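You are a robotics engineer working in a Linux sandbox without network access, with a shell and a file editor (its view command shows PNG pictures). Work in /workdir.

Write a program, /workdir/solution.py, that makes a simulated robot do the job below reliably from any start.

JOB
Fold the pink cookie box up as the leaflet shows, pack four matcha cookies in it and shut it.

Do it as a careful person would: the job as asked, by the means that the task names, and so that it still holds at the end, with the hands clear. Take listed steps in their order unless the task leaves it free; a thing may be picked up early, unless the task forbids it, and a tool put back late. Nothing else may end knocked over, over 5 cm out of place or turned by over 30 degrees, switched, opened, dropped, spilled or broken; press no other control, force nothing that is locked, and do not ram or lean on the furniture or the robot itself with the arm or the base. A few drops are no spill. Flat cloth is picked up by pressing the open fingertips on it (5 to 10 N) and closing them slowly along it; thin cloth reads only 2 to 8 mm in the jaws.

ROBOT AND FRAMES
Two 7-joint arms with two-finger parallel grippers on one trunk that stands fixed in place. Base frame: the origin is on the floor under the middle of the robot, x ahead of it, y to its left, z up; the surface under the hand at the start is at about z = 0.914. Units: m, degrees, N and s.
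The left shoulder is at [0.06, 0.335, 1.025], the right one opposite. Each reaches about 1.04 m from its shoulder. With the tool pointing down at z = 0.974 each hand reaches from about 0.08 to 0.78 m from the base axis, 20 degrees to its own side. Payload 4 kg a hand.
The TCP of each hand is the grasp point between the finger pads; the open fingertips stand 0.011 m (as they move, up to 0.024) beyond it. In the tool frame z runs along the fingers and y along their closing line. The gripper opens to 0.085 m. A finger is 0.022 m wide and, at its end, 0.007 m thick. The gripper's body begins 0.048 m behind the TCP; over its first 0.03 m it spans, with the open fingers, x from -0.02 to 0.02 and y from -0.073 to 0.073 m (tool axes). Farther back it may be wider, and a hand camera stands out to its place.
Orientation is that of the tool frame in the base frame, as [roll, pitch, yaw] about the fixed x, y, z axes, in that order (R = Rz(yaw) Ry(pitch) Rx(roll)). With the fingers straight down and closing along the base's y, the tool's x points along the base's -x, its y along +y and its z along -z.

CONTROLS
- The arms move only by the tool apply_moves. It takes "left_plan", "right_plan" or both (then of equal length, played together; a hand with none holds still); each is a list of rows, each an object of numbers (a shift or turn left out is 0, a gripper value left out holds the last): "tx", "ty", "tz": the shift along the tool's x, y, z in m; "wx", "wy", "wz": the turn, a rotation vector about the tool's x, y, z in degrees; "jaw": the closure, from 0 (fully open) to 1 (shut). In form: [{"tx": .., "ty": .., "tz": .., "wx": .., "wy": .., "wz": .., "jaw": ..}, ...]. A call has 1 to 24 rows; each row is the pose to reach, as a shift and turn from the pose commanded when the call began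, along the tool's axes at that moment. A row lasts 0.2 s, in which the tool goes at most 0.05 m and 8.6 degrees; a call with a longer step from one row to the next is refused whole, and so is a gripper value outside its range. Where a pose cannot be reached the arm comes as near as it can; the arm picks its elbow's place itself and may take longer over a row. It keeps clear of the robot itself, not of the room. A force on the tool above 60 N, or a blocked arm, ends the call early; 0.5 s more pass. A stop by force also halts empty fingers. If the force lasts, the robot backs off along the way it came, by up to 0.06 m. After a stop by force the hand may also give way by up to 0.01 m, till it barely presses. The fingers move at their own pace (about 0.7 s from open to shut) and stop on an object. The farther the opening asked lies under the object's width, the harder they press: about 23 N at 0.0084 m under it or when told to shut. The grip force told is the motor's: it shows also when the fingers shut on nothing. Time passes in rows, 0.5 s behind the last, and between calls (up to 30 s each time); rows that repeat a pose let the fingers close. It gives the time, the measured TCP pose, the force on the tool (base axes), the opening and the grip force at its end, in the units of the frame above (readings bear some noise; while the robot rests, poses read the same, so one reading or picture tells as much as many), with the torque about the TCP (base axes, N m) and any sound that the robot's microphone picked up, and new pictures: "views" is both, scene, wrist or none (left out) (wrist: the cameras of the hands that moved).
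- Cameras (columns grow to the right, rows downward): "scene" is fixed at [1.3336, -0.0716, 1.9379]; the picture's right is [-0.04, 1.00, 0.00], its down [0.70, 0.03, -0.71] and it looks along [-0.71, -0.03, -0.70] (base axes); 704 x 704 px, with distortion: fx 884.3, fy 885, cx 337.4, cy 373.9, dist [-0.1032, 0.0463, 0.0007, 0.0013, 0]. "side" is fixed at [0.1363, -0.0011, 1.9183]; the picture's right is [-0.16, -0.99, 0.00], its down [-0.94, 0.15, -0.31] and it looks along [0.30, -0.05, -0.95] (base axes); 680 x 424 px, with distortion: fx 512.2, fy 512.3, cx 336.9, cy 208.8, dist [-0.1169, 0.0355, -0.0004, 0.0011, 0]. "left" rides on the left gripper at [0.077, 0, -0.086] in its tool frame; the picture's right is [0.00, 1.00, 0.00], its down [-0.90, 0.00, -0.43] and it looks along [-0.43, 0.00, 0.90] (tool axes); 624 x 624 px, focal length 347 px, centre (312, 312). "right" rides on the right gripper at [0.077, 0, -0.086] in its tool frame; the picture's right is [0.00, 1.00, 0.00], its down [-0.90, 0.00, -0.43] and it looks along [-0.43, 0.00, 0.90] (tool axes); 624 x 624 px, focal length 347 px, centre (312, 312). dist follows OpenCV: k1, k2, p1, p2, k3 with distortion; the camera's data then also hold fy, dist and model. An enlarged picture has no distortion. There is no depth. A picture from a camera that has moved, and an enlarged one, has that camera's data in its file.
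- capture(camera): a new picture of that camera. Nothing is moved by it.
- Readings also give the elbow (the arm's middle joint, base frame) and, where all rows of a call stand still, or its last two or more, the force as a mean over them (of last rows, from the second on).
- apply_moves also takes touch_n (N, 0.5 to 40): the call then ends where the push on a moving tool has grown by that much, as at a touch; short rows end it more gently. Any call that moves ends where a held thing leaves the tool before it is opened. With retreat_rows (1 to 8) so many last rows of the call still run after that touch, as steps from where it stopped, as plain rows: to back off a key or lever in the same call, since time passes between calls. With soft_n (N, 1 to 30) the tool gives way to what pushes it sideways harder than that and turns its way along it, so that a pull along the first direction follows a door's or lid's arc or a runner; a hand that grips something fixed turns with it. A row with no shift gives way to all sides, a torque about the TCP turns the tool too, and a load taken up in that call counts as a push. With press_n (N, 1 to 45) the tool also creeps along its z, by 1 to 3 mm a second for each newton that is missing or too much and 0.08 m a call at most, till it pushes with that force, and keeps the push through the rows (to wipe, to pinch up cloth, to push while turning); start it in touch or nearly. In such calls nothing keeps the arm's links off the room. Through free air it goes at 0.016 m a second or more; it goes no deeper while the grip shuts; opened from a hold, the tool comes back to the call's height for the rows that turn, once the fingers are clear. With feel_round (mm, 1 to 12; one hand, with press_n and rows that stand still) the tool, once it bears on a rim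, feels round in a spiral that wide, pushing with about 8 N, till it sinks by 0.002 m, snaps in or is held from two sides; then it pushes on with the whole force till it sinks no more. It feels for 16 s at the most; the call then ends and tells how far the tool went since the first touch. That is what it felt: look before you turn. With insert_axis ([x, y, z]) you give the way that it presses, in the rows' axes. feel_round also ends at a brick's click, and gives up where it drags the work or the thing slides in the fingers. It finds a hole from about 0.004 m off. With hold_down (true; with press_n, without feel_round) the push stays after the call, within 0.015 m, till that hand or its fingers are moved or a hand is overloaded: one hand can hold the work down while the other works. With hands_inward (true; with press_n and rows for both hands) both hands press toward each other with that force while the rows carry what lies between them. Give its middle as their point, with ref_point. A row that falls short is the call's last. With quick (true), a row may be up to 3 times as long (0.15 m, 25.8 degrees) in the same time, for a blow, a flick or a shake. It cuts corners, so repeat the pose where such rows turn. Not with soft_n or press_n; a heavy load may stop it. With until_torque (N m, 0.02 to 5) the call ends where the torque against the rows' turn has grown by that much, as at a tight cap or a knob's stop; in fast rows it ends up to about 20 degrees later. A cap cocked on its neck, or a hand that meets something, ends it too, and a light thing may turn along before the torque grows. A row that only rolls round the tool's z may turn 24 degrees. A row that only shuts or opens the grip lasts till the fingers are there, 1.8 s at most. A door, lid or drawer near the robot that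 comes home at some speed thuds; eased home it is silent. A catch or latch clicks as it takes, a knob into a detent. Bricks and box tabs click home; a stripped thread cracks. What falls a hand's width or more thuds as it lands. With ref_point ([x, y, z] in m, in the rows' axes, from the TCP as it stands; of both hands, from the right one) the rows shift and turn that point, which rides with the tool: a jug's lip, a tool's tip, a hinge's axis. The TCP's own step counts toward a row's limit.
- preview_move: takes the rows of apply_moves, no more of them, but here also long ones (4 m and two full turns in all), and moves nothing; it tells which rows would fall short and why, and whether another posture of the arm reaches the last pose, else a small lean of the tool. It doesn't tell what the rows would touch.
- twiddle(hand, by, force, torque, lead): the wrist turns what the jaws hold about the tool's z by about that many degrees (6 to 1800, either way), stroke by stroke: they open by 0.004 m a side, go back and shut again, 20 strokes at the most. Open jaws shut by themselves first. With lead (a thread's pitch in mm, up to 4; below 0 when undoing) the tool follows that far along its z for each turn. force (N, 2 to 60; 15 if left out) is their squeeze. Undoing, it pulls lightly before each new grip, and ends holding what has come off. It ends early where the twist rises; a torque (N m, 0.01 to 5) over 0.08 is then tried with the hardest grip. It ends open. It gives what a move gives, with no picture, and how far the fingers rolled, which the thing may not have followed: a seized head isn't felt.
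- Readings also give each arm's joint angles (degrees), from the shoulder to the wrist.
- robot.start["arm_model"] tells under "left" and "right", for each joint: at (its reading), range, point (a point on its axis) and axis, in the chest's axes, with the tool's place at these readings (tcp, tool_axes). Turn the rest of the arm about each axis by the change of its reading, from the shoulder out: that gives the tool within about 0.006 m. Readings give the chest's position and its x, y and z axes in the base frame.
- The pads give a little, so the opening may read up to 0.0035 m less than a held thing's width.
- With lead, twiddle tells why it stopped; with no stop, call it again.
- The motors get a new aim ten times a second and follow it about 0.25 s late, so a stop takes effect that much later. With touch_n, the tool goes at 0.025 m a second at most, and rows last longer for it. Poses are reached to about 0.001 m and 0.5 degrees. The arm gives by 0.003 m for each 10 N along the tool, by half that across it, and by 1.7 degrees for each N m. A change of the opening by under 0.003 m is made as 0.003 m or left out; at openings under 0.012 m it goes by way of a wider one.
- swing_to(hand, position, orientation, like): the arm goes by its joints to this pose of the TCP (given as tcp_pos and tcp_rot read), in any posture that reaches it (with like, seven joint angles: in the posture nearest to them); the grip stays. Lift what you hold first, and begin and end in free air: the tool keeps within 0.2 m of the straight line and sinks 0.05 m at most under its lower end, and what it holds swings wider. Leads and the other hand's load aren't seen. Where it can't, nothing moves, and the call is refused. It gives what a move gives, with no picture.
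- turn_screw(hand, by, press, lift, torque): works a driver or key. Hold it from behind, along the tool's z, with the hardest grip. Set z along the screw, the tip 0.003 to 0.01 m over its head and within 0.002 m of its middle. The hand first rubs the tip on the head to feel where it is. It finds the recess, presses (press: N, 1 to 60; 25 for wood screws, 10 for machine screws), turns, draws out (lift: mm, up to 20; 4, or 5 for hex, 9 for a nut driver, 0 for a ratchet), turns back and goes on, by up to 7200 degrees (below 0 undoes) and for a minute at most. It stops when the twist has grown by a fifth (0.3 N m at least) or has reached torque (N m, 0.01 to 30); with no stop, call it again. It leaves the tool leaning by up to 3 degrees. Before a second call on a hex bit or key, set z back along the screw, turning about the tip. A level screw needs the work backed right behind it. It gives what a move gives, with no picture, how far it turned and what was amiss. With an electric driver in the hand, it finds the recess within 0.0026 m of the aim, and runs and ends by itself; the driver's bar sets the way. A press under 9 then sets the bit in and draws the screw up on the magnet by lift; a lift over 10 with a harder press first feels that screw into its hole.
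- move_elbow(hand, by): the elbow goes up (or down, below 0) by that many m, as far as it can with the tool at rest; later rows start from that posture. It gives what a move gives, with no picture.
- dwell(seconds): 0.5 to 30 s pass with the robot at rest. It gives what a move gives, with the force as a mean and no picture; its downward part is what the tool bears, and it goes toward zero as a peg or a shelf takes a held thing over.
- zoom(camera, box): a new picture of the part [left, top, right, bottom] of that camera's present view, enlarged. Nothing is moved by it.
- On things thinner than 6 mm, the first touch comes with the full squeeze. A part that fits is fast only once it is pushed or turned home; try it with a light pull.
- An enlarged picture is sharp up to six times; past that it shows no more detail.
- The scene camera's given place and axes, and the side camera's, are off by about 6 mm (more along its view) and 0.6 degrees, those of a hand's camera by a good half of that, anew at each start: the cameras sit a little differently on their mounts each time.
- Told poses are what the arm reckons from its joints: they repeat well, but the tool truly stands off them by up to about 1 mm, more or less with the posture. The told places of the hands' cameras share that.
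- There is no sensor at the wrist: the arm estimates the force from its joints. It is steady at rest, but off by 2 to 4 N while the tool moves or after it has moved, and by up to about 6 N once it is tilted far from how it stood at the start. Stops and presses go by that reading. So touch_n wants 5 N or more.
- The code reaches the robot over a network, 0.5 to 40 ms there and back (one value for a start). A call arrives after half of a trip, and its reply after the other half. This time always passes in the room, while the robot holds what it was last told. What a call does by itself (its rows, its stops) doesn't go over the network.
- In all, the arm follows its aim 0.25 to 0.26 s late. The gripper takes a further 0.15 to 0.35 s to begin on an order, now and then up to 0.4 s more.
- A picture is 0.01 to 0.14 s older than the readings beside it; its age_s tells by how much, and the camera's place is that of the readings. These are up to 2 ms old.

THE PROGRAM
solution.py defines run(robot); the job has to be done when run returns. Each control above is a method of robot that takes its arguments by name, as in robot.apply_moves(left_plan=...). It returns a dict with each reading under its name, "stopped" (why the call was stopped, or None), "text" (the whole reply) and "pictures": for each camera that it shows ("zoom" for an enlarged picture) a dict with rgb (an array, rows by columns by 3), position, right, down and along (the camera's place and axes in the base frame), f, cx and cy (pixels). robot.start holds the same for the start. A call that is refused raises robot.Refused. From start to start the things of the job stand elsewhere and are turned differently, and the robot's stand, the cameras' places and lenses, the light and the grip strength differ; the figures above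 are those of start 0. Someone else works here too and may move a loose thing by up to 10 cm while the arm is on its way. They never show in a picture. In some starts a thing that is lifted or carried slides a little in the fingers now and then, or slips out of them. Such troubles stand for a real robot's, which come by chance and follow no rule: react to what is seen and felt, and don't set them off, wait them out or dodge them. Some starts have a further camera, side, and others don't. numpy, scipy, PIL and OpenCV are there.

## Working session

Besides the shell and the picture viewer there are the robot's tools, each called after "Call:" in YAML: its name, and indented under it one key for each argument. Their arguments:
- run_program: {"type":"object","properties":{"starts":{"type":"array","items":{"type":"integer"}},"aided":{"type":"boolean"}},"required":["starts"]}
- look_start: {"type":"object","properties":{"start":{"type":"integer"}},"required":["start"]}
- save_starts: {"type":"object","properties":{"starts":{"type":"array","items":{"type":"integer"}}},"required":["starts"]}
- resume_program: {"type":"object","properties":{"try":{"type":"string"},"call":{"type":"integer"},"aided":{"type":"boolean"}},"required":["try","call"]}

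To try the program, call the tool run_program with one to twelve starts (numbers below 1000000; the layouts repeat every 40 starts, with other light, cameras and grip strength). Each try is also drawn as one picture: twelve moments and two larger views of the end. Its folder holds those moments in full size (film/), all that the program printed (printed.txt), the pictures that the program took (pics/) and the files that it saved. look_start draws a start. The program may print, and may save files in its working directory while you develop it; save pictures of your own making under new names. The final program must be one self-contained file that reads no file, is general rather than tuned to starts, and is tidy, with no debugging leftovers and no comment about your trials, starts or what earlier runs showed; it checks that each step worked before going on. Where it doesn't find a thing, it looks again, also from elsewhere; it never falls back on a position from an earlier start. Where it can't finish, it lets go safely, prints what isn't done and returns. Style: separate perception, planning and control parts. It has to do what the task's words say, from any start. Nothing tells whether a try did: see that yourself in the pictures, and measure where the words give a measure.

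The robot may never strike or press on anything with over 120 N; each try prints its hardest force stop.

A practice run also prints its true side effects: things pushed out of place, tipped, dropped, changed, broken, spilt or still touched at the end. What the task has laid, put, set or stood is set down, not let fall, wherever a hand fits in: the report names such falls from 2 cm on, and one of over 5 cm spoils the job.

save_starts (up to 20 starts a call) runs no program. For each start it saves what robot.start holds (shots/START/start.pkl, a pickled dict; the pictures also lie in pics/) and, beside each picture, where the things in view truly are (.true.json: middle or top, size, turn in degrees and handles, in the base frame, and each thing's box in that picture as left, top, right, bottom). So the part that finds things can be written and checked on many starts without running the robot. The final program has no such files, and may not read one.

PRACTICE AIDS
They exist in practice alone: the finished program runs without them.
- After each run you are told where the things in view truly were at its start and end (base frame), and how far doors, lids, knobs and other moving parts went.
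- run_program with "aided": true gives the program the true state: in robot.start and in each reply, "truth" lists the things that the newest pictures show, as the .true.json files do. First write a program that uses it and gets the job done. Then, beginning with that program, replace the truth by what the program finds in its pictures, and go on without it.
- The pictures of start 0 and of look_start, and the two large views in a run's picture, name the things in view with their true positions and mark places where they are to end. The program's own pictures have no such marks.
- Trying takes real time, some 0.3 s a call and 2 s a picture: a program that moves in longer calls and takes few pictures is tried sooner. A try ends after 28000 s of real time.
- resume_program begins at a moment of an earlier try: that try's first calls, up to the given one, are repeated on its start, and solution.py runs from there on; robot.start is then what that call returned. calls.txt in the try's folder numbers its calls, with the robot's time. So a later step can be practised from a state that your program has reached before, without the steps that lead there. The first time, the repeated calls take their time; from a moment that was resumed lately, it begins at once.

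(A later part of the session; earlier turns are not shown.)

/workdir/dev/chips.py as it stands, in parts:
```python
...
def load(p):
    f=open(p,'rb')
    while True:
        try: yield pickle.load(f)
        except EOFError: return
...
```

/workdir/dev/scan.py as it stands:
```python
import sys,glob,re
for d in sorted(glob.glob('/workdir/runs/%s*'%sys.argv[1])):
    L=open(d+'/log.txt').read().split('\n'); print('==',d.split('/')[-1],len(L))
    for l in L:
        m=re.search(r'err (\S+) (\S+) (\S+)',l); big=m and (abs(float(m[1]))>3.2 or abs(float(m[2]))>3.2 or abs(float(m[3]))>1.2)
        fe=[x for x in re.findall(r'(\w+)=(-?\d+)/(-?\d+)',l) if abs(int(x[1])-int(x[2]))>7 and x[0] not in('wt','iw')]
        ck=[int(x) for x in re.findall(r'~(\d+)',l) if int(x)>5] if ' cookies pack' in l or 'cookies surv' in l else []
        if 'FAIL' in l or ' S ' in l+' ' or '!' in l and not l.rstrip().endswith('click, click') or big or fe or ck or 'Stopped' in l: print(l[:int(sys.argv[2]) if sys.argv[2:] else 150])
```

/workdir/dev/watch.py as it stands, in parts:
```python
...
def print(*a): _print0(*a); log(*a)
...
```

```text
truly, parts that move: pink cookie box right side turns from 90 (shut) to 0 (open) degrees: -0 at the start, -0 to 146.1 on the way, 89.5 at the end; pink cookie box front wall turns from 90 (shut) to 0 (open) degrees: -0 at the start, -0 to 90.6 on the way, 89.4 at the end; pink cookie box right front ear turns from 90 (shut) to 0 (open) degrees: -0 at the start, -27.9 to 148.5 on the way, 89.6 at the end; pink cookie box wall top turns from 90 (shut) to 0 (open) degrees: -0 at the start, -0 to 98.2 on the way, 87.1 at the end; pink cookie box back wall turns from 90 (shut) to 0 (open) degrees: -0 at the start, -0.1 to 90.5 on the way, 87.6 at the end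; pink cookie box right back ear turns from 90 (shut) to 0 (open) degrees: 0 at the start, -27.8 to 156.9 on the way, 89.4 at the end; pink cookie box left side turns from 90 (shut) to 0 (open) degrees: -0 at the start, -0 to 146.5 on the way, 89.5 at the end; pink cookie box inner wall turns from 90 (shut) to 0 (open) degrees: 0 at the start, 0 to 109.5 on the way, 92.1 at the end
The box is folded, packed with four cookies and shut.

start 54: the program ran to its end; ended at 817 s after 532 calls; force stops 0; side effects: none; picture: runs/063_start54/film.png
truly, at the start (base frame, m): pink cookie box middle [0.635, -0.144, 0.915], turned -174.0 degrees; matcha cookie middle [0.543, 0.089, 0.923], turned -17.0 degrees; pink cookie box inside top [0.636, -0.146, 0.917], turned -174.0 degrees; matcha cookie middle [0.626, 0.072, 0.923], turned 50.0 degrees; matcha cookie middle [0.463, 0.04, 0.923], turned -71.0 degrees; matcha cookie middle [0.706, 0.072, 0.923], turned 120.0 degrees; pink cookie box right side middle [0.534, -0.155, 0.915], turned to -0.0 degrees (shut 90.0, open 0.0); pink cookie box right front ear middle [0.523, -0.048, 0.915], turned to -0.0 degrees (shut 90.0, open 0.0); pink cookie box right back ear middle [0.546, -0.261, 0.915], turned to 0.0 degrees (shut 90.0, open 0.0); pink cookie box right lid wing middle [0.568, -0.364, 0.915], turned to 0.0 degrees (shut 90.0, open 0.0); pink cookie box front wall middle [0.624, -0.038, 0.915], turned to -0.0 degrees (shut 90.0, open 0.0); pink cookie box inner wall middle [0.618, 0.018, 0.915], turned to 0.0 degrees (shut 90.0, open 0.0); pink cookie box back wall middle [0.647, -0.25, 0.915], turned to -0.0 degrees (shut 90.0, open 0.0); pink cookie box wall top middle [0.621, -0.01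, 0.915], turned to -0.0 degrees (shut 90.0, open 0.0)
truly, at the end (base frame, m): pink cookie box middle [0.499, -0.11, 0.915], turned 180.0 degrees; pink cookie box inside top [0.499, -0.111, 0.917], turned 180.0 degrees; pink cookie box back wall middle [0.498, -0.192, 0.941], turned to 87.6 degrees (shut 90.0, open 0.0); pink cookie box right lid wing middle [0.429, -0.114, 0.944], turned to 96.5 degrees (shut 90.0, open 0.0); pink cookie box left back ear middle [0.547, -0.189, 0.941], turned to 89.4 degrees (shut 90.0, open 0.0); pink cookie box right side middle [0.422, -0.109, 0.941], turned to 89.6 degrees (shut 90.0, open 0.0); pink cookie box lid middle [0.499, -0.117, 0.964], turned to 93.7 degrees (shut 90.0, open 0.0); pink cookie box left lid wing middle [0.569, -0.114, 0.944], turned to 96.0 degrees (shut 90.0, open 0.0); pink cookie box left side middle [0.575, -0.11, 0.941], turned to 89.5 degrees (shut 90.0, open 0.0); pink cookie box wall top middle [0.499, -0.031, 0.966], turned to 88.2 degrees (shut 90.0, open 0.0); pink cookie box lid flap middle [0.499, -0.039, 0.941], turned to 86.0 degrees (shut 90.0, open 0.0); pink cookie box inner wall middle [0.499, -0.035, 0.941], turned to 91.0 degrees (shut 90.0, open 0.0)
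truly, parts that move: pink cookie box right side turns from 90 (shut) to 0 (open) degrees: -0 at the start, -0 to 145.1 on the way, 89.6 at the end; pink cookie box right front ear turns from 90 (shut) to 0 (open) degrees: -0 at the start, -25 to 148.9 on the way, 89.6 at the end; pink cookie box right back ear turns from 90 (shut) to 0 (open) degrees: 0 at the start, -25 to 156.5 on the way, 89.4 at the end; pink cookie box right lid wing turns from 90 (shut) to 0 (open) degrees: 0 at the start, 0 to 165.8 on the way, 96.5 at the end; pink cookie box front wall turns from 90 (shut) to 0 (open) degrees: -0 at the start, -0 to 90.6 on the way, 89.4 at the end; pink cookie box inner wall turns from 90 (shut) to 0 (open) degrees: 0 at the start, 0 to 109.7 on the way, 91 at the end; pink cookie box back wall turns from 90 (shut) to 0 (open) degrees: -0 at the start, -0.1 to 90.5 on the way, 87.6 at the end; pink cookie box wall top turns from 90 (shut) to 0 (open) degrees: -0 at the start, -0 to 98.3 on the way, 88.2 at the end
The box is folded, packed with four cookies and shut.

start 56: the program ran to its end; ended at 823 s after 545 calls; force stops 0; side effects: none; picture: runs/063_start56/film.png
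truly, at the start (base frame, m): pink cookie box middle [0.53, -0.106, 0.915], turned 160.0 degrees; matcha cookie middle [0.543, 0.199, 0.923], turned -11.0 degrees; pink cookie box inside top [0.53, -0.108, 0.917], turned 160.0 degrees; matcha cookie middle [0.621, 0.165, 0.923], turned 54.0 degrees; matcha cookie middle [0.705, 0.22, 0.923], turned 100.0 degrees; matcha cookie middle [0.463, 0.116, 0.923], turned -63.0 degrees; pink cookie box right back ear middle [0.399, -0.171, 0.915], turned to 0.0 degrees (shut 90.0, open 0.0); pink cookie box right side middle [0.435, -0.071, 0.915], turned to -0.0 degrees (shut 90.0, open 0.0); pink cookie box back wall middle [0.494, -0.206, 0.915], turned to -0.0 degrees (shut 90.0, open 0.0); pink cookie box right lid wing middle [0.372, -0.274, 0.915], turned to 0.0 degrees (shut 90.0, open 0.0); pink cookie box lid middle [0.459, -0.302, 0.915], turned to -0.0 degrees (shut 90.0, open 0.0); pink cookie box right front ear middle [0.472, 0.03, 0.915], turned to -0.0 degrees (shut 90.0, open 0.0); pink cookie box left back ear middle [0.589, -0.241, 0.915], turned to 0.0 degrees (shut 90.0, open 0.0); pink cookie box left side middle [0.626, -0.141, 0.915], turned to -0.0 degrees (shut 90.0, open 0.0); pink cookie box front wall middle [0.567, -0.006, 0.915], turned to -0.0 degrees (shut 90.0, open 0.0); pink cookie box wall top middle [0.577, 0.021, 0.915], turned to -0.0 degrees (shut 90.0, open 0.0)
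truly, at the end (base frame, m): pink cookie box middle [0.501, -0.083, 0.915], turned -180.0 degrees; pink cookie box inside top [0.501, -0.085, 0.917], turned -180.0 degrees; pink cookie box back wall middle [0.501, -0.166, 0.941], turned to 87.6 degrees (shut 90.0, open 0.0); pink cookie box right lid wing middle [0.431, -0.088, 0.945], turned to 96.3 degrees (shut 90.0, open 0.0); pink cookie box left back ear middle [0.55, -0.161, 0.941], turned to 89.6 degrees (shut 90.0, open 0.0); pink cookie box right side middle [0.424, -0.084, 0.941], turned to 89.6 degrees (shut 90.0, open 0.0); pink cookie box lid middle [0.501, -0.09, 0.964], turned to 93.5 degrees (shut 90.0, open 0.0); pink cookie box left lid wing middle [0.571, -0.087, 0.945], turned to 94.4 degrees (shut 90.0, open 0.0); pink cookie box left side middle [0.577, -0.083, 0.941], turned to 89.4 degrees (shut 90.0, open 0.0); pink cookie box wall top middle [0.5, -0.005, 0.966], turned to 85.1 degrees (shut 90.0, open 0.0); pink cookie box lid flap middle [0.5, -0.013, 0.942], turned to 86.3 degrees (shut 90.0, open 0.0)
truly, parts that move: pink cookie box right back ear turns from 90 (shut) to 0 (open) degrees: 0 at the start, -25 to 156 on the way, 90.1 at the end; pink cookie box right side turns from 90 (shut) to 0 (open) degrees: -0 at the start, -0 to 145.1 on the way, 89.6 at the end; pink cookie box back wall turns from 90 (shut) to 0 (open) degrees: -0 at the start, -0.1 to 90.5 on the way, 87.6 at the end; pink cookie box right lid wing turns from 90 (shut) to 0 (open) degrees: 0 at the start, 0 to 165.5 on the way, 96.3 at the end; pink cookie box lid turns from 90 (shut) to 0 (open) degrees: -0 at the start, -0.3 to 93.5 on the way, 93.5 at the end; pink cookie box right front ear turns from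 90 (shut) to 0 (open) degrees: -0 at the start, -25 to 149 on the way, 89.6 at the end; pink cookie box left back ear turns from 90 (shut) to 0 (open) degrees: 0 at the start, -25.4 to 157.8 on the way, 89.6 at the end; pink cookie box left side turns from 90 (shut) to 0 (open) degrees: -0 at the start, -0 to 145.3 on the way, 89.4 at the end
The box is folded, packed with four cookies and shut.

start 58: the program ran to its end; ended at 826 s after 539 calls; force stops 0; side effects: none; picture: runs/063_start58/film.png
truly, at the start (base frame, m): pink cookie box middle [0.496, -0.177, 0.915], turned 165.0 degrees; matcha cookie middle [0.527, 0.176, 0.923], turned 63.0 degrees; pink cookie box inside top [0.496, -0.179, 0.917], turned 165.0 degrees; matcha cookie middle [0.441, 0.109, 0.923], turned -21.0 degrees; matcha cookie middle [0.399, 0.019, 0.923], turned -73.0 degrees; matcha cookie middle [0.605, 0.157, 0.923], turned 91.0 degrees; pink cookie box right back ear middle [0.37, -0.253, 0.915], turned to 0.0 degrees (shut 90.0, open 0.0); pink cookie box right side middle [0.398, -0.15, 0.915], turned to -0.0 degrees (shut 90.0, open 0.0); pink cookie box back wall middle [0.468, -0.28, 0.915], turned to -0.0 degrees (shut 90.0, open 0.0); pink cookie box right lid wing middle [0.352, -0.357, 0.915], turned to 0.0 degrees (shut 90.0, open 0.0); pink cookie box lid middle [0.441, -0.378, 0.915], turned to 0.0 degrees (shut 90.0, open 0.0); pink cookie box right front ear middle [0.427, -0.047, 0.915], turned to -0.0 degrees (shut 90.0, open 0.0); pink cookie box inner wall middle [0.54, -0.02, 0.915], turned to 0.0 degrees (shut 90.0, open 0.0); pink cookie box left back ear middle [0.566, -0.307, 0.915], turned to 0.0 degrees (shut 90.0,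 open 0.0); pink cookie box front wall middle [0.525, -0.074, 0.915], turned to -0.0 degrees (shut 90.0, open 0.0); pink cookie box left side middle [0.594, -0.204, 0.915], turned to -0.0 degrees (shut 90.0, open 0.0)
truly, at the end (base frame, m): pink cookie box middle [0.451, -0.13, 0.915], turned 180.0 degrees; pink cookie box inside top [0.451, -0.132, 0.917], turned 180.0 degrees; pink cookie box back wall middle [0.451, -0.213, 0.941], turned to 87.6 degrees (shut 90.0, open 0.0); pink cookie box left back ear middle [0.5, -0.209, 0.941], turned to 89.4 degrees (shut 90.0, open 0.0); pink cookie box right lid wing middle [0.382, -0.134, 0.945], turned to 96.8 degrees (shut 90.0, open 0.0); pink cookie box lid middle [0.451, -0.138, 0.964], turned to 93.3 degrees (shut 90.0, open 0.0); pink cookie box right side middle [0.375, -0.13, 0.941], turned to 89.6 degrees (shut 90.0, open 0.0); white rose middle [0.702, 0.486, 0.93], turned -103.0 degrees; white rose middle [0.726, 0.522, 0.942], turned -143.0 degrees; pink cookie box left lid wing middle [0.521, -0.135, 0.945], turned to 97.1 degrees (shut 90.0, open 0.0); pink cookie box left side middle [0.528, -0.131, 0.941], turned to 89.4 degrees (shut 90.0, open 0.0); white rose middle [0.719, 0.449, 0.93], turned -99.0 degrees; pink cookie box wall top middle [0.452, -0.052, 0.966], turned to 87.7 degrees (shut 90.0, open 0.0); pink cookie box lid flap middle [0.452, -0.06, 0.943], turned to 86.4 degrees (shut 90.0, open 0.0); pink cookie box inner wall middle [0.452, -0.056, 0.941], turned to 91.5 degrees (shut 90.0, open 0.0); pink cookie box front wall middle [0.452, -0.049, 0.941], turned to 89.4 degrees (shut 90.0, open 0.0)
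truly, parts that move: pink cookie box right back ear turns from 90 (shut) to 0 (open) degrees: 0 at the start, -27.3 to 156.5 on the way, 90.1 at the end; pink cookie box right side turns from 90 (shut) to 0 (open) degrees: -0 at the start, -0 to 146 on the way, 89.6 at the end; pink cookie box back wall turns from 90 (shut) to 0 (open) degrees: -0 at the start, -0.1 to 90.5 on the way, 87.6 at the end; pink cookie box right lid wing turns from 90 (shut) to 0 (open) degrees: 0 at the start, 0 to 166.3 on the way, 96.8 at the end; pink cookie box lid turns from 90 (shut) to 0 (open) degrees: 0 at the start, -0.3 to 93.3 on the way, 93.3 at the end; pink cookie box right front ear turns from 90 (shut) to 0 (open) degrees: -0 at the start, -27.4 to 149.1 on the way, 89.6 at the end; pink cookie box inner wall turns from 90 (shut) to 0 (open) degrees: 0 at the start, 0 to 109.9 on the way, 91.5 at the end; pink cookie box left back ear turns from 90 (shut) to 0 (open) degrees: 0 at the start, -27.9 to 157.4 on the way, 89.4 at the end
The box is folded, packed with four cookies and shut.
```

```bash
cd /workdir && rm -rf /tmp/src_v5 && cp -r src /tmp/src_v5 && python3 dev/scan.py 063 170; grep -n "cookie" runs/063_start51/log.txt | cut -c1-200
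```

```text
== 063_start0 72
   ! 363 fold_front_wall/roll_front_wall  stopped in row 5 (left hand): the held thing left the tool; the commanded pose is now the measured one
465 #115 hold/approach OK (457 -104 -0.8) err 3.9 -0.4 -0.5 0.98 [198, 247, 107] 
== 063_start1 71
251 #67 hold/approach OK (544 -103 -1.0) err -0.0 0.4 0.2 0.97 [149, 56, 106]  nfe=-4/-12
365 #97 attempt/fold_front_wall OK (546 -103 -0.7) err -0.8 0.0 0.0 0.89 [50, 90, 90]  fw=88/90 wt=84/81 iw=95/98 ns=91/90 ffe=83/90 fbe=99/91
508 #130 fold_flap_and_wings/fold_by_edge OK (545 -111 0.8) err -0.4 -0.1 -0.0 0.92 [109, 91, 83]  fw=108/89 nwg=29/27
528 #133 fold_flap_and_wings/fold_by_edge OK (545 -111 0.8) err -0.2 0.0 -0.0 0.91 [74, 89, 54]  fw=108/89 nwg=97/97
579 #145 lower_tray/approach OK (546 -113 0.6) err 0.1 -1.0 -0.1 0.98 [134, 205, 111]  fw=108/89
692 #186 stop_box/approach OK (544 -110 0.6) err -1.2 1.3 -0.0 0.88 [178, 0, 191]  nwg=82/97
== 063_start43 75
371 #97 attempt/fold_front_wall OK (484 -76 -0.4) err -0.3 1.5 -0.1 0.88 [54, 240, 82]  fw=90/90 wt=84/81 iw=95/98 ns=91/90 nbe=84/91 ffe=81/90
544 #136 fold_by_edge/approach OK (482 -28 1.0) err -0.3 -0.3 0.1 0.87 [122, 172, 81]  nwg=76/98
558 #139 fold_flap_and_wings/fold_by_edge OK (484 -29 0.5) err 1.1 -0.7 -0.0 0.82 [123, 156, 82]  nwg=75/97 fwg=24/24
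578 #142 fold_flap_and_wings/fold_by_edge OK (483 -29 0.5) err 0.5 0.0 0.0 0.87 [144, 184, 80]  nwg=75/97 fwg=96/96
   ! 624 place_cookie/carry_cookie  stopped in row 3 (left hand): the held thing left the tool; the commanded pose is now the measured one
756 #197 shut_lid/take_over_lid OK (482 -24 0.2) err 0.1 1.1 -0.3 0.77 [93, 112, 9] S bw=90/89 lid=68/69 fwg=88/96
== 063_start46 71
382 #97 attempt/fold_front_wall OK (484 -162 -1.5) err 1.1 -0.2 -0.3 0.88 [85, 175, 160]  fw=90/90 wt=86/80 iw=97/99 ns=80/90 nfe=82/90
751 #192 shut_lid/take_over_lid OK (482 -114 -0.8) err 0.6 -1.1 -0.1 0.84 [124, 133, 58]  bw=91/90 lid=67/69 nwg=80/97 fwg=92/96
775 #195 shut_lid/tuck_lid OK (482 -112 -1.0) err 0.8 -0.4 -0.1 0.90 [130, 156, 91]  bw=86/87 lid=88/87 flap=88/91 nwg=74/96 fwg=88/96
804 #198 attempt/shut_lid OK (482 -114 -1.0) err 0.7 -1.4 -0.1 0.95 [132, 164, 97]  bw=88/88 lid=90/94 nwg=79/96 fwg=88/96
== 063_start49 71
560 #133 fold_flap_and_wings/fold_by_edge OK (373 -124 0.4) err 0.6 -0.6 -0.3 0.94 [80, 147, 49]  fw=81/89 nwg=97/98
596 #142 fold_flap_and_wings/fold_by_edge OK (374 -125 0.1) err -0.1 -0.2 0.0 0.97 [129, 134, 69]  fw=81/89 fwg=97/98
611 #145 lower_tray/approach OK (373 -125 -0.1) err -0.3 -1.6 -0.1 0.98 [130, 215, 123]  fw=81/89
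== 063_start50 76
242 #61 fold_ear/approach OK (548 -159 -0.9) err 0.3 -0.2 0.2 0.85 [99, 94, 222]  nfe=-3/-11 nbe=-11/-11
   ! 370 fold_front_wall/roll_front_wall  stopped in row 5 (left hand): the held thing left the tool; the commanded pose is now the measured one
384 #97 attempt/fold_front_wall OK (552 -157 -0.6) err 1.9 0.6 0.2 0.94 [48, 178, 126]  fw=89/90 wt=84/81 iw=95/98 ns=82/90
516 #127 fold_by_edge/approach OK (548 -111 0.2) err 0.7 -1.3 -0.2 0.87 [78, 79, 92]  fw=101/89
529 #130 fold_flap_and_wings/fold_by_edge OK (549 -113 1.0) err 0.7 -2.1 -0.1 0.87 [90, 66, 80]  fw=100/89 nwg=25/26
549 #133 fold_flap_and_wings/fold_by_edge OK (548 -113 0.9) err 0.4 -1.9 -0.0 0.88 [73, 67, 52]  fw=100/89 nwg=98/98
566 #139 fold_flap_and_wings/fold_by_edge OK (550 -116 0.6) err 0.6 -3.7 0.1 0.93 [111, 70, 54]  nwg=83/98 fwg=24/26
586 #142 fold_flap_and_wings/fold_by_edge OK (550 -117 0.7) err 0.5 -4.3 0.1 0.93 [156, 69, 48]  nwg=79/98 fwg=95/96
602 #145 lower_tray/approach OK (550 -115 0.6) err 0.7 -3.2 0.2 0.93 [126, 133, 110]  fw=98/89 nwg=83/98
612 #148 attempt/lower_tray OK (550 -113 0.5) err 0.6 -1.8 0.2 0.94 [171, 210, 59]  fw=90 bw=41/40 nwg=82/98
   ! 631 place_cookie/carry_cookie  stopped in row 3 (left hand): the held thing left the tool; the commanded pose is now the measured one
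== 063_start51 88
240 #67 hold/approach OK (461 -3 -1.7) err 1.1 0.8 -0.3 0.90 [137, 127, 117]  ns=70/80 nfe=-4/-10
302 #88 fold_by_edge/approach OK (463 -1 -1.4) err 0.8 2.8 -0.2 0.93 [39, 176, 170]  ns=71/86
319 #91 fold_front_wall/fold_by_edge OK (464 -2 -1.5) err 1.5 1.5 -0.4 0.92 [0, 171, 158]  fw=42/38 ns=70/86
424 #112 attempt/fold_back_wall OK (461 21 -0.3) err 1.3 3.4 -0.0 0.97 [174, 126, 144]  bw=39/38
   ! 598 place_cookie/carry_cookie  stopped in row 3 (left hand): the held thing left the tool; the commanded pose is now the measured one
   ! 630 place_cookie/carry_cookie  stopped in row 3 (left hand): the held thing left the tool; the commanded pose is now the measured one
   ! 641 place_cookie/carry_cookie  stopped in row 3 (left hand): the held thing left the tool; the commanded pose is now the measured one
   ! 653 place_cookie/carry_cookie  stopped in row 3 (left hand): the held thing left the tool; the commanded pose is now the measured one
   ! 671 place_cookie/set_cookie_down  stopped in row 4 (left hand): the held thing left the tool; the commanded pose is now the measured one
763 #212 shut_lid/take_over_lid OK (461 19 0.2) err 0.4 -0.5 -0.2 0.81 [87, 107, 131]  bw=92/89 lid=67/70 fwg=88/96
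785 #215 shut_lid/tuck_lid OK (461 23 0.4) err 0.7 2.0 -0.1 0.87 [121, 111, 109]  bw=87/87 lid=87/86 flap=92/91 nwg=101/98 fwg=84/95
812 #218 attempt/shut_lid OK (460 22 0.4) err 0.4 1.4 -0.2 0.94 [93, 140, 122]  bw=89/88 lid=90/93 fwg=84/95
== 063_start52 69
721 #186 shut_lid/take_over_lid OK (392 -123 -1.4) err 0.7 -0.0 -0.2 0.80 [85, 141, 31]  bw=90/89 lid=69/70 nwg=73/97
743 #189 shut_lid/tuck_lid OK (393 -120 -1.8) err 0.1 0.8 -0.1 0.88 [120, 147, 65]  bw=87/87 lid=88/88 flap=88/91 nwg=77/97
770 #192 attempt/shut_lid OK (392 -120 -1.8) err -0.3 1.2 -0.1 0.95 [92, 183, 65]  bw=86/88 lid=93/93 nwg=79/97
== 063_start54 71
340 #91 fold_front_wall/fold_by_edge OK (500 -196 -1.4) err 0.3 2.3 -0.3 0.79 [0, 12, 143] S fw=43/39 ffe=93/87
380 #97 attempt/fold_front_wall OK (500 -198 -1.4) err 0.0 0.6 -0.7 0.85 [54, 63, 87]  fw=90/90 wt=84/80 iw=95/99 ns=82/89 nbe=99/91 ffe=81/90
469 #115 hold/approach OK (500 -111 -0.5) err 3.5 0.4 -0.4 0.95 [182, 83, 109] 
716 #186 stop_box/approach OK (501 -112 -0.1) err 2.2 0.6 -0.4 0.88 [194, 61, 212]  nwg=80/97
756 #192 shut_lid/take_over_lid OK (500 -112 -0.4) err 0.8 -0.4 -0.4 0.85 [95, 118, 34]  bw=90/89 lid=69/70 nwg=75/97
780 #195 shut_lid/tuck_lid OK (499 -109 -0.9) err 0.7 0.8 -0.6 0.90 [123, 92, 54]  bw=87/87 lid=87/87 flap=88/91 nwg=79/96
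807 #198 attempt/shut_lid OK (499 -109 -0.8) err 0.7 0.3 -0.5 0.93 [95, 119, 75]  bw=87/88 lid=91/94 nwg=79/96 fwg=89/96
== 063_start56 75
369 #97 attempt/fold_front_wall OK (503 -112 -0.4) err 0.7 -0.2 0.4 0.90 [86, 211, 39]  fw=90/90 wt=83/76 iw=95/103 fs=91/89 ffe=81/90
   ! 618 place_cookie/carry_cookie  stopped in row 6 (left hand): the held thing left the tool; the commanded pose is now the measured one
641 #164 cookies pack [27, -32, 3]~3 [121, 255, 0]~4 [-42, 209, 0]~8 [41, 289, 0]~5
665 #172 cookies pack [-29, -28, 3]~2 [28, -34, 3]~1 [41, 289, 0]~6 [-42, 208, 0]~8
== 063_start58 73
191 #49 fold_sides/fold_by_edge OK (448 -208 -0.6) err -0.3 1.3 -0.2 0.87 [100, 176, 90]  nfe=-23/-13 fs=24/23
220 #52 fold_sides/fold_by_edge OK (449 -208 -0.9) err 0.3 1.7 -0.2 0.91 [164, 221, 92]  nfe=-23/-13 fs=88/88 ffe=-13/-14 fbe=-12/-14
241 #58 fold_ears/fold_ear OK (450 -211 -1.2) err 0.6 0.3 -0.3 0.91 [183, 249, 151]  nfe=-22/-13 nbe=-8/-13 fs=82/81 fbe=92/92
244 #61 fold_ear/approach OK (450 -211 -1.3) err 0.3 -0.1 -0.4 0.88 [98, 317, 136]  nfe=-22/-13 nbe=-13/-13
264 #67 hold/approach OK (450 -211 -1.2) err 0.3 0.5 -0.2 0.88 [133, 253, 173]  nfe=-21/-13
326 #88 fold_by_edge/approach OK (451 -210 -1.1) err 0.1 1.0 -0.3 0.84 [40, 272, 136]  nfe=98/87
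344 #91 fold_front_wall/fold_by_edge OK (452 -211 -1.1) err 0.9 0.8 -0.0 0.80 [0, 280, 114]  fw=42/38 wt=0/6 nfe=98/87
   ! 371 fold_front_wall/roll_front_wall  stopped in row 5 (left hand): the held thing left the tool; the commanded pose is now the measured one
   ! 374 fold_front_wall/roll_front_wall  stopped in row 3 (left hand): the held thing left the tool; the commanded pose is now the measured one
761 #192 shut_lid/take_over_lid OK (452 -132 -0.2) err 1.1 0.6 -0.2 0.80 [92, 116, 18] S bw=89/89 lid=70/70 nwg=80/97 fwg=94/98
786 #195 shut_lid/tuck_lid OK (452 -130 -0.5) err 0.7 0.2 -0.2 0.88 [128, 141, 80]  bw=87/87 lid=87/87 flap=92/91 nwg=78/97 fwg=90/97
815 #198 attempt/shut_lid OK (452 -129 -0.6) err 0.6 0.9 -0.3 0.95 [97, 175, 69]  bw=86/88 lid=93/93 flap=92/86 nwg=80/97 fwg=90/97
== 063_start7 75
16 #1 survey/search OK (419 -105 17.7) err 2.3 3.7 0.0 0.92 [73, 323, 280, 253] 
313 #88 fold_by_edge/approach OK (460 -119 -1.0) err 0.8 3.0 0.4 0.86 [43, 173, 153]  ns=76/88
   ! 678 place_cookie/carry_cookie  stopped in row 4 (left hand): the held thing left the tool; the commanded pose is now the measured one
742 #197 shut_lid/take_over_lid OK (459 -88 0.1) err 0.1 1.6 0.1 0.83 [94, 120, 0]  bw=89/89 lid=70/70 fwg=88/96
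767 #200 shut_lid/tuck_lid OK (458 -85 0.3) err -0.7 1.6 0.3 0.85 [120, 111, 33]  bw=86/87 lid=87/87 flap=89/91 fwg=85/96
794 #203 attempt/shut_lid OK (459 -85 0.3) err -0.1 1.9 0.3 0.91 [109, 143, 18]  bw=86/88 lid=101/93 fwg=85/96
2:54 #7 cookies atte [29, 313, 0]~1 [-111, 302, 0]~2 [-146, 203, 0]~2 [4, 230, 0]~2
48:587 #151 cookies pack [-86, 207, 0]~1 [-31, 299, 0]~0 [108, 282, 0]~3 [67, 204, 0]~2
49:592 #154 cookies fetc [107, 285, 0]~1 [70, 204, 0]~4 [-86, 207, 0]~1 [-31, 299, 0]~0
50:594 #155 cookies fetc [107, 285, 0]~1 [69, 204, 0]~3 [-86, 207, 0]~1 [-31, 299, 0]~0
51:   ! 598 place_cookie/carry_cookie  stopped in row 3 (left hand): the held thing left the tool; the commanded pose is now the measured one
52:600 #156 cookies pack [106, 280, 0]~1 [-31, 299, 0]~0 [67, 207, 0]~2 [-84, 207, 0]~1
53:602 #159 cookies fetc [106, 281, 0]~1 [70, 204, 0]~4 [-31, 299, 0]~0 [-84, 207, 0]~1
54:604 #160 cookies fetc [106, 281, 0]~1 [71, 203, 0]~5 [-31, 299, 0]~0 [-84, 207, 0]~1
55:613 #161 fetch_cookie/place_cookie OK (462 19 0.3) err 1.7 2.2 -0.1 0.87 [131, 215, 144] 
56:621 #164 cookies pack [-33, 295, 0]~1 [-86, 205, 0]~1 [66, 202, 0]~1 [28, -30, 3]~2
57:624 #167 cookies fetc [65, 205, 0]~2 [-33, 295, 0]~1 [-86, 205, 0]~1 [28, -30, 3]~2
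58:626 #168 cookies fetc [64, 205, 0]~2 [-33, 295, 0]~1 [-86, 205, 0]~1 [28, -30, 3]~2
59:   ! 630 place_cookie/carry_cookie  stopped in row 3 (left hand): the held thing left the tool; the commanded pose is now the measured one
60:632 #169 cookies pack [65, 204, 0]~0 [-33, 298, 0]~1 [26, -35, 3]~4 [-87, 207, 0]~2
61:636 #172 cookies fetc [64, 206, 0]~2 [-33, 298, 0]~1 [26, -35, 3]~4 [-87, 207, 0]~2
62:637 #173 cookies fetc [65, 206, 0]~2 [-33, 298, 0]~1 [26, -35, 3]~4 [-87, 207, 0]~2
63:   ! 641 place_cookie/carry_cookie  stopped in row 3 (left hand): the held thing left the tool; the commanded pose is now the measured one
64:644 #174 cookies pack [-32, 297, 0]~1 [62, 201, 0]~0 [26, -36, 3]~4 [-88, 207, 0]~2
65:647 #177 cookies fetc [62, 202, 0]~1 [-32, 297, 0]~1 [26, -36, 3]~4 [-88, 207, 0]~2
66:648 #178 cookies fetc [61, 203, 0]~2 [-32, 297, 0]~1 [26, -36, 3]~4 [-88, 207, 0]~2
67:   ! 653 place_cookie/carry_cookie  stopped in row 3 (left hand): the held thing left the tool; the commanded pose is now the measured one
68:654 #179 cookies pack [59, 198, 0]~1 [-33, 298, 0]~2 [-88, 207, 0]~2 [26, -35, 3]~4
69:657 #182 cookies fetc [59, 199, 0]~3 [-33, 298, 0]~2 [-88, 207, 0]~2 [26, -35, 3]~4
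70:658 #183 cookies fetc [59, 200, 0]~3 [-33, 298, 0]~2 [-88, 207, 0]~2 [26, -35, 3]~4
71:667 #184 fetch_cookie/place_cookie OK (461 19 0.2) err 0.8 2.0 -0.1 0.86 [88, 210, 158] 
72:   ! 671 place_cookie/set_cookie_down  stopped in row 4 (left hand): the held thing left the tool; the commanded pose is now the measured one
73:672 #187 cookies pack [-85, 206, 0]~0 [-32, 296, 0]~1 [-31, -32, 3]~1 [30, -33, 3]~2
74:679 #190 cookies fetc [-85, 205, 0]~1 [-32, 298, 0]~1 [-31, -32, 3]~1 [30, -33, 3]~2
75:681 #191 cookies fetc [-32, 298, 0]~1 [-80, 202, 0]~7 [-31, -32, 3]~1 [30, -33, 3]~2
76:689 #192 fetch_cookie/place_cookie OK (461 17 0.1) err 0.8 0.3 -0.2 0.87 [56, 208, 153]  nwg=78
77:697 #195 cookies pack [-86, 209, 0]~2 [-31, -31, 3]~1 [29, -31, 3]~1 [28, 25, 3]~2
78:702 #198 cookies fetc [-86, 209, 0]~2 [-31, -31, 3]~1 [29, -31, 3]~1 [28, 25, 3]~2
79:703 #199 cookies fetc [-86, 209, 0]~2 [-31, -31, 3]~1 [29, -31, 3]~1 [28, 25, 3]~2
80:710 #200 fetch_cookie/place_cookie OK (461 19 0.4) err 1.1 2.4 0.0 0.91 [96, 224, 170] 
81:717 #203 cookies pack [-31, -30, 3]~1 [29, -31, 3]~1 [-28, 26, 3]~3 [28, 23, 3]~3
87:The box is folded, packed with four cookies and shut.
```

```bash
cd /workdir && cat tr.py; python3 tr.py 063_start51 590 715 l | cut -c1-170
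```

```text
import sys,glob,pickle,numpy as np
# tr.py run t0 t1 hand : tips in the box frame
d=sorted(glob.glob('runs/%s*'%sys.argv[1]),key=len)[0]; t0,t1=float(sys.argv[2]),float(sys.argv[3]); hs=sys.argv[4] if len(sys.argv)>4 else 'lr'
L=[];f=open(d+'/looks.pkl','rb')
while True:
    try: L.append(pickle.load(f))
    except EOFError: break
for l in open(d+'/trace.txt'):
    t,w,H=eval(l)
    if not t0<=t<=t1: continue
    b=[x['result'] for x in L if x['t']<t and x['result']]; b=b[-1] if b else dict(x=0,y=0,yaw=0)
    a=np.radians(b['yaw']); R=np.array([[np.cos(a),np.sin(a),0],[-np.sin(a),np.cos(a),0],[0,0,1]])
    print('%.1f'%t,w.split('/')[-1],*['%s %s F%s o%.1f g%.1f%s'%(h.upper(),' '.join('%.1f'%v for v in R@(np.array(p)-[b['x'],b['y'],914])),np.round(R@np.array(F)).astype(int).tolist(),o.real,o.imag,' q%s'%q if 'q' in hs else '') for h,(p,F,o,q) in zip('lr',H) if h in hs])
591.4 close_in L 106.5 282.3 66.3 F[1, -1, 0] o66.5 g0.1
592.1 close_in L 107.3 281.6 66.3 F[1, -1, 0] o66.5 g0.0
594.0 close_in L 106.8 284.5 40.3 F[1, -1, 0] o66.5 g0.1
595.3 grip_cookie L 107.0 285.3 10.9 F[2, -1, 0] o66.5 g0.0
597.2 grip_cookie L 107.3 285.0 8.9 F[1, 0, 2] o48.6 g12.0
598.1 carry_cookie L 107.3 281.3 32.1 F[1, -1, 0] o35.7 g0.1
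599.6 rise L 106.8 281.1 207.8 F[1, -1, 0] o45.2 g0.0
601.8 close_in L 105.3 280.2 66.2 F[2, -1, -1] o66.5 g0.1
602.5 close_in L 105.8 279.5 66.2 F[2, 0, -1] o66.5 g0.1
603.7 close_in L 104.7 280.5 39.0 F[0, 0, 0] o66.5 g0.1
604.9 grip_cookie L 105.1 281.1 10.5 F[1, 1, 0] o66.5 g0.1
606.8 grip_cookie L 105.8 281.0 7.1 F[1, 0, 0] o48.6 g12.3
612.2 carry_cookie L 32.8 -17.3 71.3 F[0, 0, 0] o48.6 g13.3
613.1 carry_cookie L 28.9 -32.3 71.4 F[1, 0, 0] o48.6 g12.7
615.7 carry_cookie L 29.7 -31.3 71.4 F[1, 0, 0] o48.6 g12.2
617.2 set_cookie_down L 29.1 -31.6 13.0 F[2, -1, 0] o48.6 g12.3
619.1 set_cookie_down L 28.9 -31.3 15.4 F[1, -1, 1] o55.9 g0.0
620.6 rise L 29.1 -31.4 210.8 F[0, 0, 0] o55.9 g0.0
623.8 close_in L 66.5 200.9 65.1 F[2, -1, 0] o66.1 g0.1
624.5 close_in L 66.8 201.9 66.7 F[1, -1, 1] o66.1 g0.0
625.7 close_in L 65.9 205.4 39.6 F[2, 0, 1] o66.1 g0.1
627.0 grip_cookie L 65.2 204.8 11.2 F[1, -2, -1] o66.1 g0.1
628.9 grip_cookie L 64.8 204.8 9.5 F[0, -2, 3] o47.5 g7.5
629.9 carry_cookie L 61.3 197.8 33.1 F[2, -2, -1] o44.1 g0.0
632.2 rise L 61.2 197.6 207.6 F[2, -1, 0] o44.1 g0.0
635.1 close_in L 64.8 204.4 65.7 F[2, -2, 1] o66.1 g0.1
635.8 close_in L 66.0 203.6 66.7 F[2, -1, 1] o66.1 g0.1
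637.0 close_in L 65.3 205.6 38.8 F[1, 0, 0] o66.1 g0.0
638.2 grip_cookie L 65.7 205.5 11.2 F[3, -1, 1] o66.1 g0.0
640.3 grip_cookie L 65.1 205.3 8.2 F[2, -1, 4] o48.6 g11.7
641.2 carry_cookie L 64.8 205.6 31.9 F[1, -3, -1] o43.7 g0.0
643.5 rise L 65.7 205.3 207.8 F[2, -1, 0] o46.4 g0.0
646.4 close_in L 63.3 200.3 65.5 F[2, -2, 0] o66.5 g0.1
647.1 close_in L 61.7 200.5 66.9 F[2, -2, 0] o66.5 g0.1
648.3 close_in L 61.5 202.5 39.5 F[2, -1, 2] o66.5 g0.0
649.6 grip_cookie L 61.5 202.6 11.7 F[1, -2, -1] o66.5 g0.1
651.7 grip_cookie L 60.8 202.7 8.3 F[1, -2, 2] o48.6 g11.4
652.7 carry_cookie L 60.8 201.7 31.7 F[2, -2, 0] o43.7 g0.1
654.2 rise L 60.3 201.6 208.9 F[1, -1, 1] o43.7 g0.1
656.3 close_in L 60.1 197.5 66.4 F[2, -1, 1] o66.9 g0.1
657.0 close_in L 60.2 197.5 66.7 F[1, -1, 1] o66.9 g0.0
658.2 close_in L 59.3 199.6 39.2 F[2, -1, 0] o66.9 g0.1
659.5 grip_cookie L 58.7 199.5 11.3 F[2, -2, 0] o66.9 g0.0
662.0 grip_cookie L 58.7 200.4 7.9 F[1, -2, 0] o48.6 g10.5
666.9 carry_cookie L -28.3 -31.2 71.2 F[1, -1, 2] o48.6 g10.3
669.6 carry_cookie L -28.6 -31.2 71.1 F[1, -1, 1] o48.6 g11.3
670.7 set_cookie_down L -28.7 -31.3 29.7 F[1, -1, 1] o43.7 g0.1
672.4 rise L -28.6 -30.5 209.4 F[1, 0, 1] o43.7 g0.0
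676.3 close_in L -32.6 296.3 66.2 F[0, -1, 1] o66.9 g0.2
677.6 close_in L -32.5 296.1 66.1 F[0, -1, 0] o66.9 g0.1
678.6 close_in L -32.5 296.1 66.2 F[0, -1, 0] o66.9 g0.0
679.4 close_in L -32.5 296.1 66.2 F[1, -1, 0] o66.9 g0.0
680.6 close_in L -32.1 298.1 39.1 F[0, -1, 1] o66.9 g0.1
681.9 grip_cookie L -32.4 298.4 11.1 F[0, -1, 1] o66.9 g0.1
684.0 grip_cookie L -31.8 298.2 7.2 F[0, -1, 1] o48.3 g11.1
689.1 carry_cookie L 28.2 25.1 71.3 F[1, 0, 0] o48.3 g10.8
691.8 carry_cookie L 28.2 25.6 71.3 F[1, 0, 0] o48.3 g10.9
693.3 set_cookie_down L 28.3 25.3 12.9 F[1, 0, 0] o48.3 g11.1
695.2 set_cookie_down L 28.2 25.1 14.7 F[1, 0, 1] o56.6 g0.0
696.9 rise L 27.8 24.9 212.2 F[0, 0, 0] o56.6 g0.0
700.8 close_in L -85.3 209.6 66.5 F[1, 0, 1] o66.9 g0.2
701.5 close_in L -85.1 207.9 65.5 F[1, 0, 2] o66.9 g0.2
702.7 close_in L -85.0 208.1 39.0 F[1, -1, 1] o66.9 g0.1
704.0 grip_cookie L -85.8 208.8 11.2 F[2, -1, 0] o66.9 g0.1
706.1 grip_cookie L -86.2 208.9 7.6 F[2, -1, 0] o49.0 g12.7
710.2 carry_cookie L -27.5 24.4 71.4 F[1, -1, 0] o49.0 g12.9
712.2 carry_cookie L -27.9 24.0 71.7 F[1, -1, 0] o49.0 g12.3
713.7 set_cookie_down L -27.3 24.7 13.6 F[2, -1, 1] o49.0 g12.7
```

```bash
cd /workdir && cat > dev/grips.py <<'E'
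import sys,glob
for d in sorted(glob.glob('/workdir/runs/%s*'%sys.argv[1])):
    try: T=[eval(l) for l in open(d+'/trace.txt')]
    except Exception as e: continue
    out=[]
    for i,(t,w,(L,R)) in enumerate(T):
        if ('grip_cookie' in w or 'pick' in w or 'take_cookie' in w) and i+1<len(T) and L[2].real<55 and 'cookie' in T[i+1][1]:
            n=T[i+1][2][0]
            out.append('%.1f/%.0fN->%.1f/%.0fN'%(L[2].real,L[2].imag,n[2].real,n[2].imag))
    print(d.split('/')[-1],*out)
E
python3 dev/grips.py 063
```

```text
063_start0 49.3/7N->49.3/8N 49.3/7N->49.3/7N 48.3/5N->48.3/6N 49.3/8N->49.3/9N
063_start1 49.2/6N->49.2/7N 48.0/4N->48.0/4N 49.2/6N->49.2/6N 49.2/8N->49.2/7N
063_start43 48.7/15N->43.9/0N 48.0/15N->48.0/14N 48.7/15N->48.7/16N 48.0/10N->48.0/10N 48.7/15N->48.7/15N
063_start46 48.8/10N->48.8/10N 49.1/8N->49.1/8N 48.4/7N->48.4/7N 48.8/9N->48.8/9N
063_start49 48.1/7N->48.1/7N 48.5/8N->48.5/8N 48.8/10N->48.8/10N 48.1/8N->48.1/8N
063_start50 49.2/9N->46.0/2N 48.3/8N->48.3/9N 48.8/8N->48.8/7N 48.3/7N->48.1/7N 49.2/9N->49.2/9N
063_start51 48.6/12N->35.7/0N 48.6/12N->48.6/13N 47.5/8N->44.1/0N 48.6/12N->43.7/0N 48.6/11N->43.7/0N 48.6/10N->48.6/10N 48.3/11N->48.3/11N 49.0/13N->49.0/13N
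063_start52 48.8/11N->48.8/11N 49.2/12N->49.2/12N 48.1/7N->48.1/7N 48.5/9N->48.5/9N
063_start54 48.7/13N->48.7/13N 48.7/14N->48.7/13N 48.1/11N->48.1/10N 48.1/11N->48.1/10N
063_start56 48.6/14N->44.8/0N 48.6/15N->48.6/15N 48.6/14N->48.6/14N 48.3/13N->48.3/13N 48.3/14N->48.3/13N
063_start58 48.3/11N->48.3/11N 48.1/10N->48.1/9N 48.1/7N->48.1/7N 48.3/12N->48.3/12N
063_start7 49.3/8N->49.3/8N 49.3/8N->48.7/8N 49.3/7N->49.3/7N 48.4/5N->45.2/0N 48.4/5N->48.4/5N
```

```bash
cd /workdir && cat > dev/grips.py <<'E'
import sys,glob
for r in sys.argv[1:]:
  for d in sorted(glob.glob('/workdir/runs/%s*'%r)):
    try: T=[eval(l) for l in open(d+'/trace.txt')]
    except Exception as e: continue
    out=[]
    for i,(t,w,(L,R)) in enumerate(T):
        if i and 'cookie' in w and T[i-1][2][0][2].real>60 and L[2].real<55 and L[2].real>40 and L[0][2]<935:
            j=i+1; slip=''
            while j<len(T) and 'cookie' in T[j][1] and T[j][2][0][2].real<53:
                if T[j][2][0][2].real<46.6: slip='SLIP@%.0f'%(T[j][2][0][0][2]-914); break
                j+=1
            out.append('[%.1f>%.1f Fz%+.0f %.0fN %s]'%(T[i-1][2][0][0][2]-914,L[0][2]-914,L[1][2]-T[i-1][2][0][1][2],L[2].imag,slip))
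    print(d.split('/')[-1][:3]+d.split('start')[-1].rjust(3),*out)
E
python3 dev/grips.py 057 059 063; ls shots/0 | head; python3 - <<'E'
import json,glob
for f in glob.glob('/workdir/shots/0/**/*scene*.true.json',recursive=True)[:1]:
    T=json.load(open(f))
    T=T if isinstance(T,list) else T.get('things',T)
    for t in T:
        if 'matcha' in t['name']: print(t); break
E
```

```text
057  0 [11.2>8.0 Fz+0 7N ] [11.2>7.3 Fz+1 6N ] [10.8>7.3 Fz+0 6N SLIP@72] [11.3>7.5 Fz+0 4N ] [16.3>16.0 Fz+2 7N ] [11.2>7.8 Fz+1 7N ]
057 11 [11.2>7.7 Fz+0 11N ] [10.7>8.0 Fz+2 11N ] [11.0>7.2 Fz+1 9N ] [11.4>8.0 Fz+0 11N ]
057 12 [11.2>7.6 Fz+0 9N ] [10.1>7.7 Fz+1 8N ] [10.6>7.3 Fz+1 5N ] [10.8>7.8 Fz+1 7N ]
057 14 [11.3>8.6 Fz-1 12N ] [11.6>8.2 Fz-1 13N ] [10.2>7.4 Fz+0 8N ] [12.0>8.0 Fz+0 5N ]
057 16 [11.2>7.9 Fz+0 14N ] [11.1>8.0 Fz+0 14N ] [10.2>6.6 Fz+1 13N ] [10.9>6.8 Fz+0 12N ]
057 18 [10.3>7.0 Fz+1 12N ] [9.9>7.8 Fz+2 9N ] [10.6>6.8 Fz-0 9N ] [10.7>7.4 Fz-0 13N ]
057  6 [10.9>7.8 Fz+1 10N ] [11.9>8.1 Fz+1 12N ] [10.8>7.0 Fz+0 9N ] [10.8>7.1 Fz+1 10N ]
057  9 [10.3>6.5 Fz+0 11N ] [11.0>7.7 Fz-1 14N ] [10.6>8.5 Fz+2 12N ] [11.4>7.7 Fz+0 14N ]
059 41 [10.6>7.4 Fz+0 8N ] [11.2>7.3 Fz-0 6N ] [10.7>7.4 Fz-1 9N ] [11.0>7.3 Fz+0 8N ]
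059 42 [10.7>8.2 Fz+2 12N ] [10.7>7.3 Fz-0 11N ] [10.4>8.1 Fz+2 14N ] [11.6>8.0 Fz+0 11N ]
059 43 [11.2>8.0 Fz+3 15N SLIP@70] [10.5>7.0 Fz-0 11N ] [11.9>8.7 Fz+1 18N ] [10.9>7.3 Fz+0 12N ] [10.9>8.3 Fz+3 17N ]
059 44 [10.5>7.2 Fz-0 10N ] [11.8>8.1 Fz+0 9N ] [10.8>7.2 Fz+0 10N ] [11.3>7.6 Fz+1 12N ]
059 45 [11.1>6.8 Fz-1 8N ] [10.5>7.2 Fz+0 13N ] [10.6>7.2 Fz+0 11N ] [11.0>7.5 Fz+0 12N ]
059 47 [10.4>7.1 Fz+0 9N ] [11.0>7.7 Fz+0 8N ] [11.4>7.8 Fz+0 9N ] [11.6>8.1 Fz+0 7N ]
059 48 [11.3>7.1 Fz-0 13N ] [11.2>8.0 Fz+1 10N ] [10.6>7.1 Fz-1 10N ] [11.0>7.5 Fz-0 11N ]
059 50 [9.9>8.1 Fz+1 9N SLIP@71] [10.6>8.4 Fz-0 9N ] [11.6>8.6 Fz+0 9N ] [10.2>6.5 Fz-0 7N ] [11.5>8.1 Fz+0 9N ]
059 53 [10.8>7.2 Fz-0 11N ] [10.5>7.3 Fz+0 9N ] [11.0>7.5 Fz-0 7N ] [11.7>8.2 Fz+0 8N ]
059 55 [11.8>8.1 Fz-1 13N ] [11.6>8.3 Fz-0 13N ] [10.6>7.4 Fz+0 14N ] [10.4>7.1 Fz+0 16N ]
059 57 [11.3>7.9 Fz-1 8N ] [11.6>7.9 Fz+0 8N ] [11.3>7.8 Fz+0 6N ] [11.1>8.0 Fz+1 5N ]
059 59 [10.8>7.5 Fz+0 9N ] [10.5>6.9 Fz-0 6N ] [10.4>6.7 Fz+0 6N ] [11.2>7.8 Fz+1 8N ]
063  0 [10.0>7.7 Fz+1 7N ] [10.9>7.3 Fz+0 7N ] [11.3>7.3 Fz+0 5N ] [10.9>7.5 Fz+0 8N ]
063  1 [10.8>7.3 Fz+0 6N ] [11.5>7.7 Fz-0 4N ] [10.8>7.5 Fz+0 6N ] [11.0>7.4 Fz+0 8N ]
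063 43 [11.7>8.6 Fz-0 15N SLIP@33] [11.6>8.1 Fz+0 15N ] [11.2>8.1 Fz-2 15N ] [10.6>7.1 Fz+0 10N ] [11.5>7.7 Fz-0 15N ]
063 46 [11.2>7.7 Fz+0 10N ] [11.3>7.9 Fz+1 8N ] [11.1>7.2 Fz-0 7N ] [11.5>8.2 Fz-1 9N ]
063 49 [11.0>7.5 Fz-0 7N ] [10.2>7.9 Fz-1 8N ] [10.5>7.8 Fz+1 10N ] [11.1>7.5 Fz+0 8N ]
063 50 [11.4>8.1 Fz-1 9N SLIP@34] [11.3>7.3 Fz-0 8N ] [10.6>7.1 Fz+0 8N ] [11.0>7.4 Fz+1 7N ] [11.1>7.6 Fz-0 9N ]
063 51 [10.9>8.9 Fz+2 12N SLIP@32] [10.5>7.1 Fz+0 12N ] [11.2>9.5 Fz+4 8N SLIP@33] [11.2>8.2 Fz+2 12N SLIP@32] [11.7>8.3 Fz+2 11N SLIP@32] [11.3>7.9 Fz-0 10N SLIP@30] [11.1>7.2 Fz+0 11N ] [11.2>7.6 Fz+0 13N ]
063 52 [11.1>7.9 Fz-0 11N ] [10.5>7.6 Fz+0 12N ] [11.4>7.8 Fz+0 7N ] [11.4>8.0 Fz+0 9N ]
063 54 [11.5>8.2 Fz-0 13N ] [11.0>7.3 Fz-0 14N ] [11.1>7.7 Fz+2 11N ] [10.3>7.4 Fz+0 11N ]
063 56 [11.3>7.6 Fz-0 14N SLIP@33] [11.6>7.7 Fz+0 15N ] [11.7>7.8 Fz+0 14N ] [11.4>7.9 Fz+0 13N ] [10.4>7.4 Fz+1 14N ]
063 58 [10.1>8.1 Fz+2 11N ] [11.6>8.2 Fz-0 10N ] [10.6>7.9 Fz+0 7N ] [10.8>6.9 Fz+0 12N ]
063  7 [11.3>7.9 Fz+0 8N ] [11.6>8.1 Fz-0 8N ] [11.0>7.3 Fz+0 7N ] [10.7>6.8 Fz+0 5N SLIP@32] [11.0>7.2 Fz+0 5N ]
pics
start.pkl
{'name': 'matcha cookie', 'centre': [0.443, 0.211, 0.923], 'size': [0.05, 0.049, 0.018], 'yaw': -16.0, 'tilt': 0, 'foot_top_z': [0.914, 0.932], 'box': [525, 428, 559, 457]}
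```

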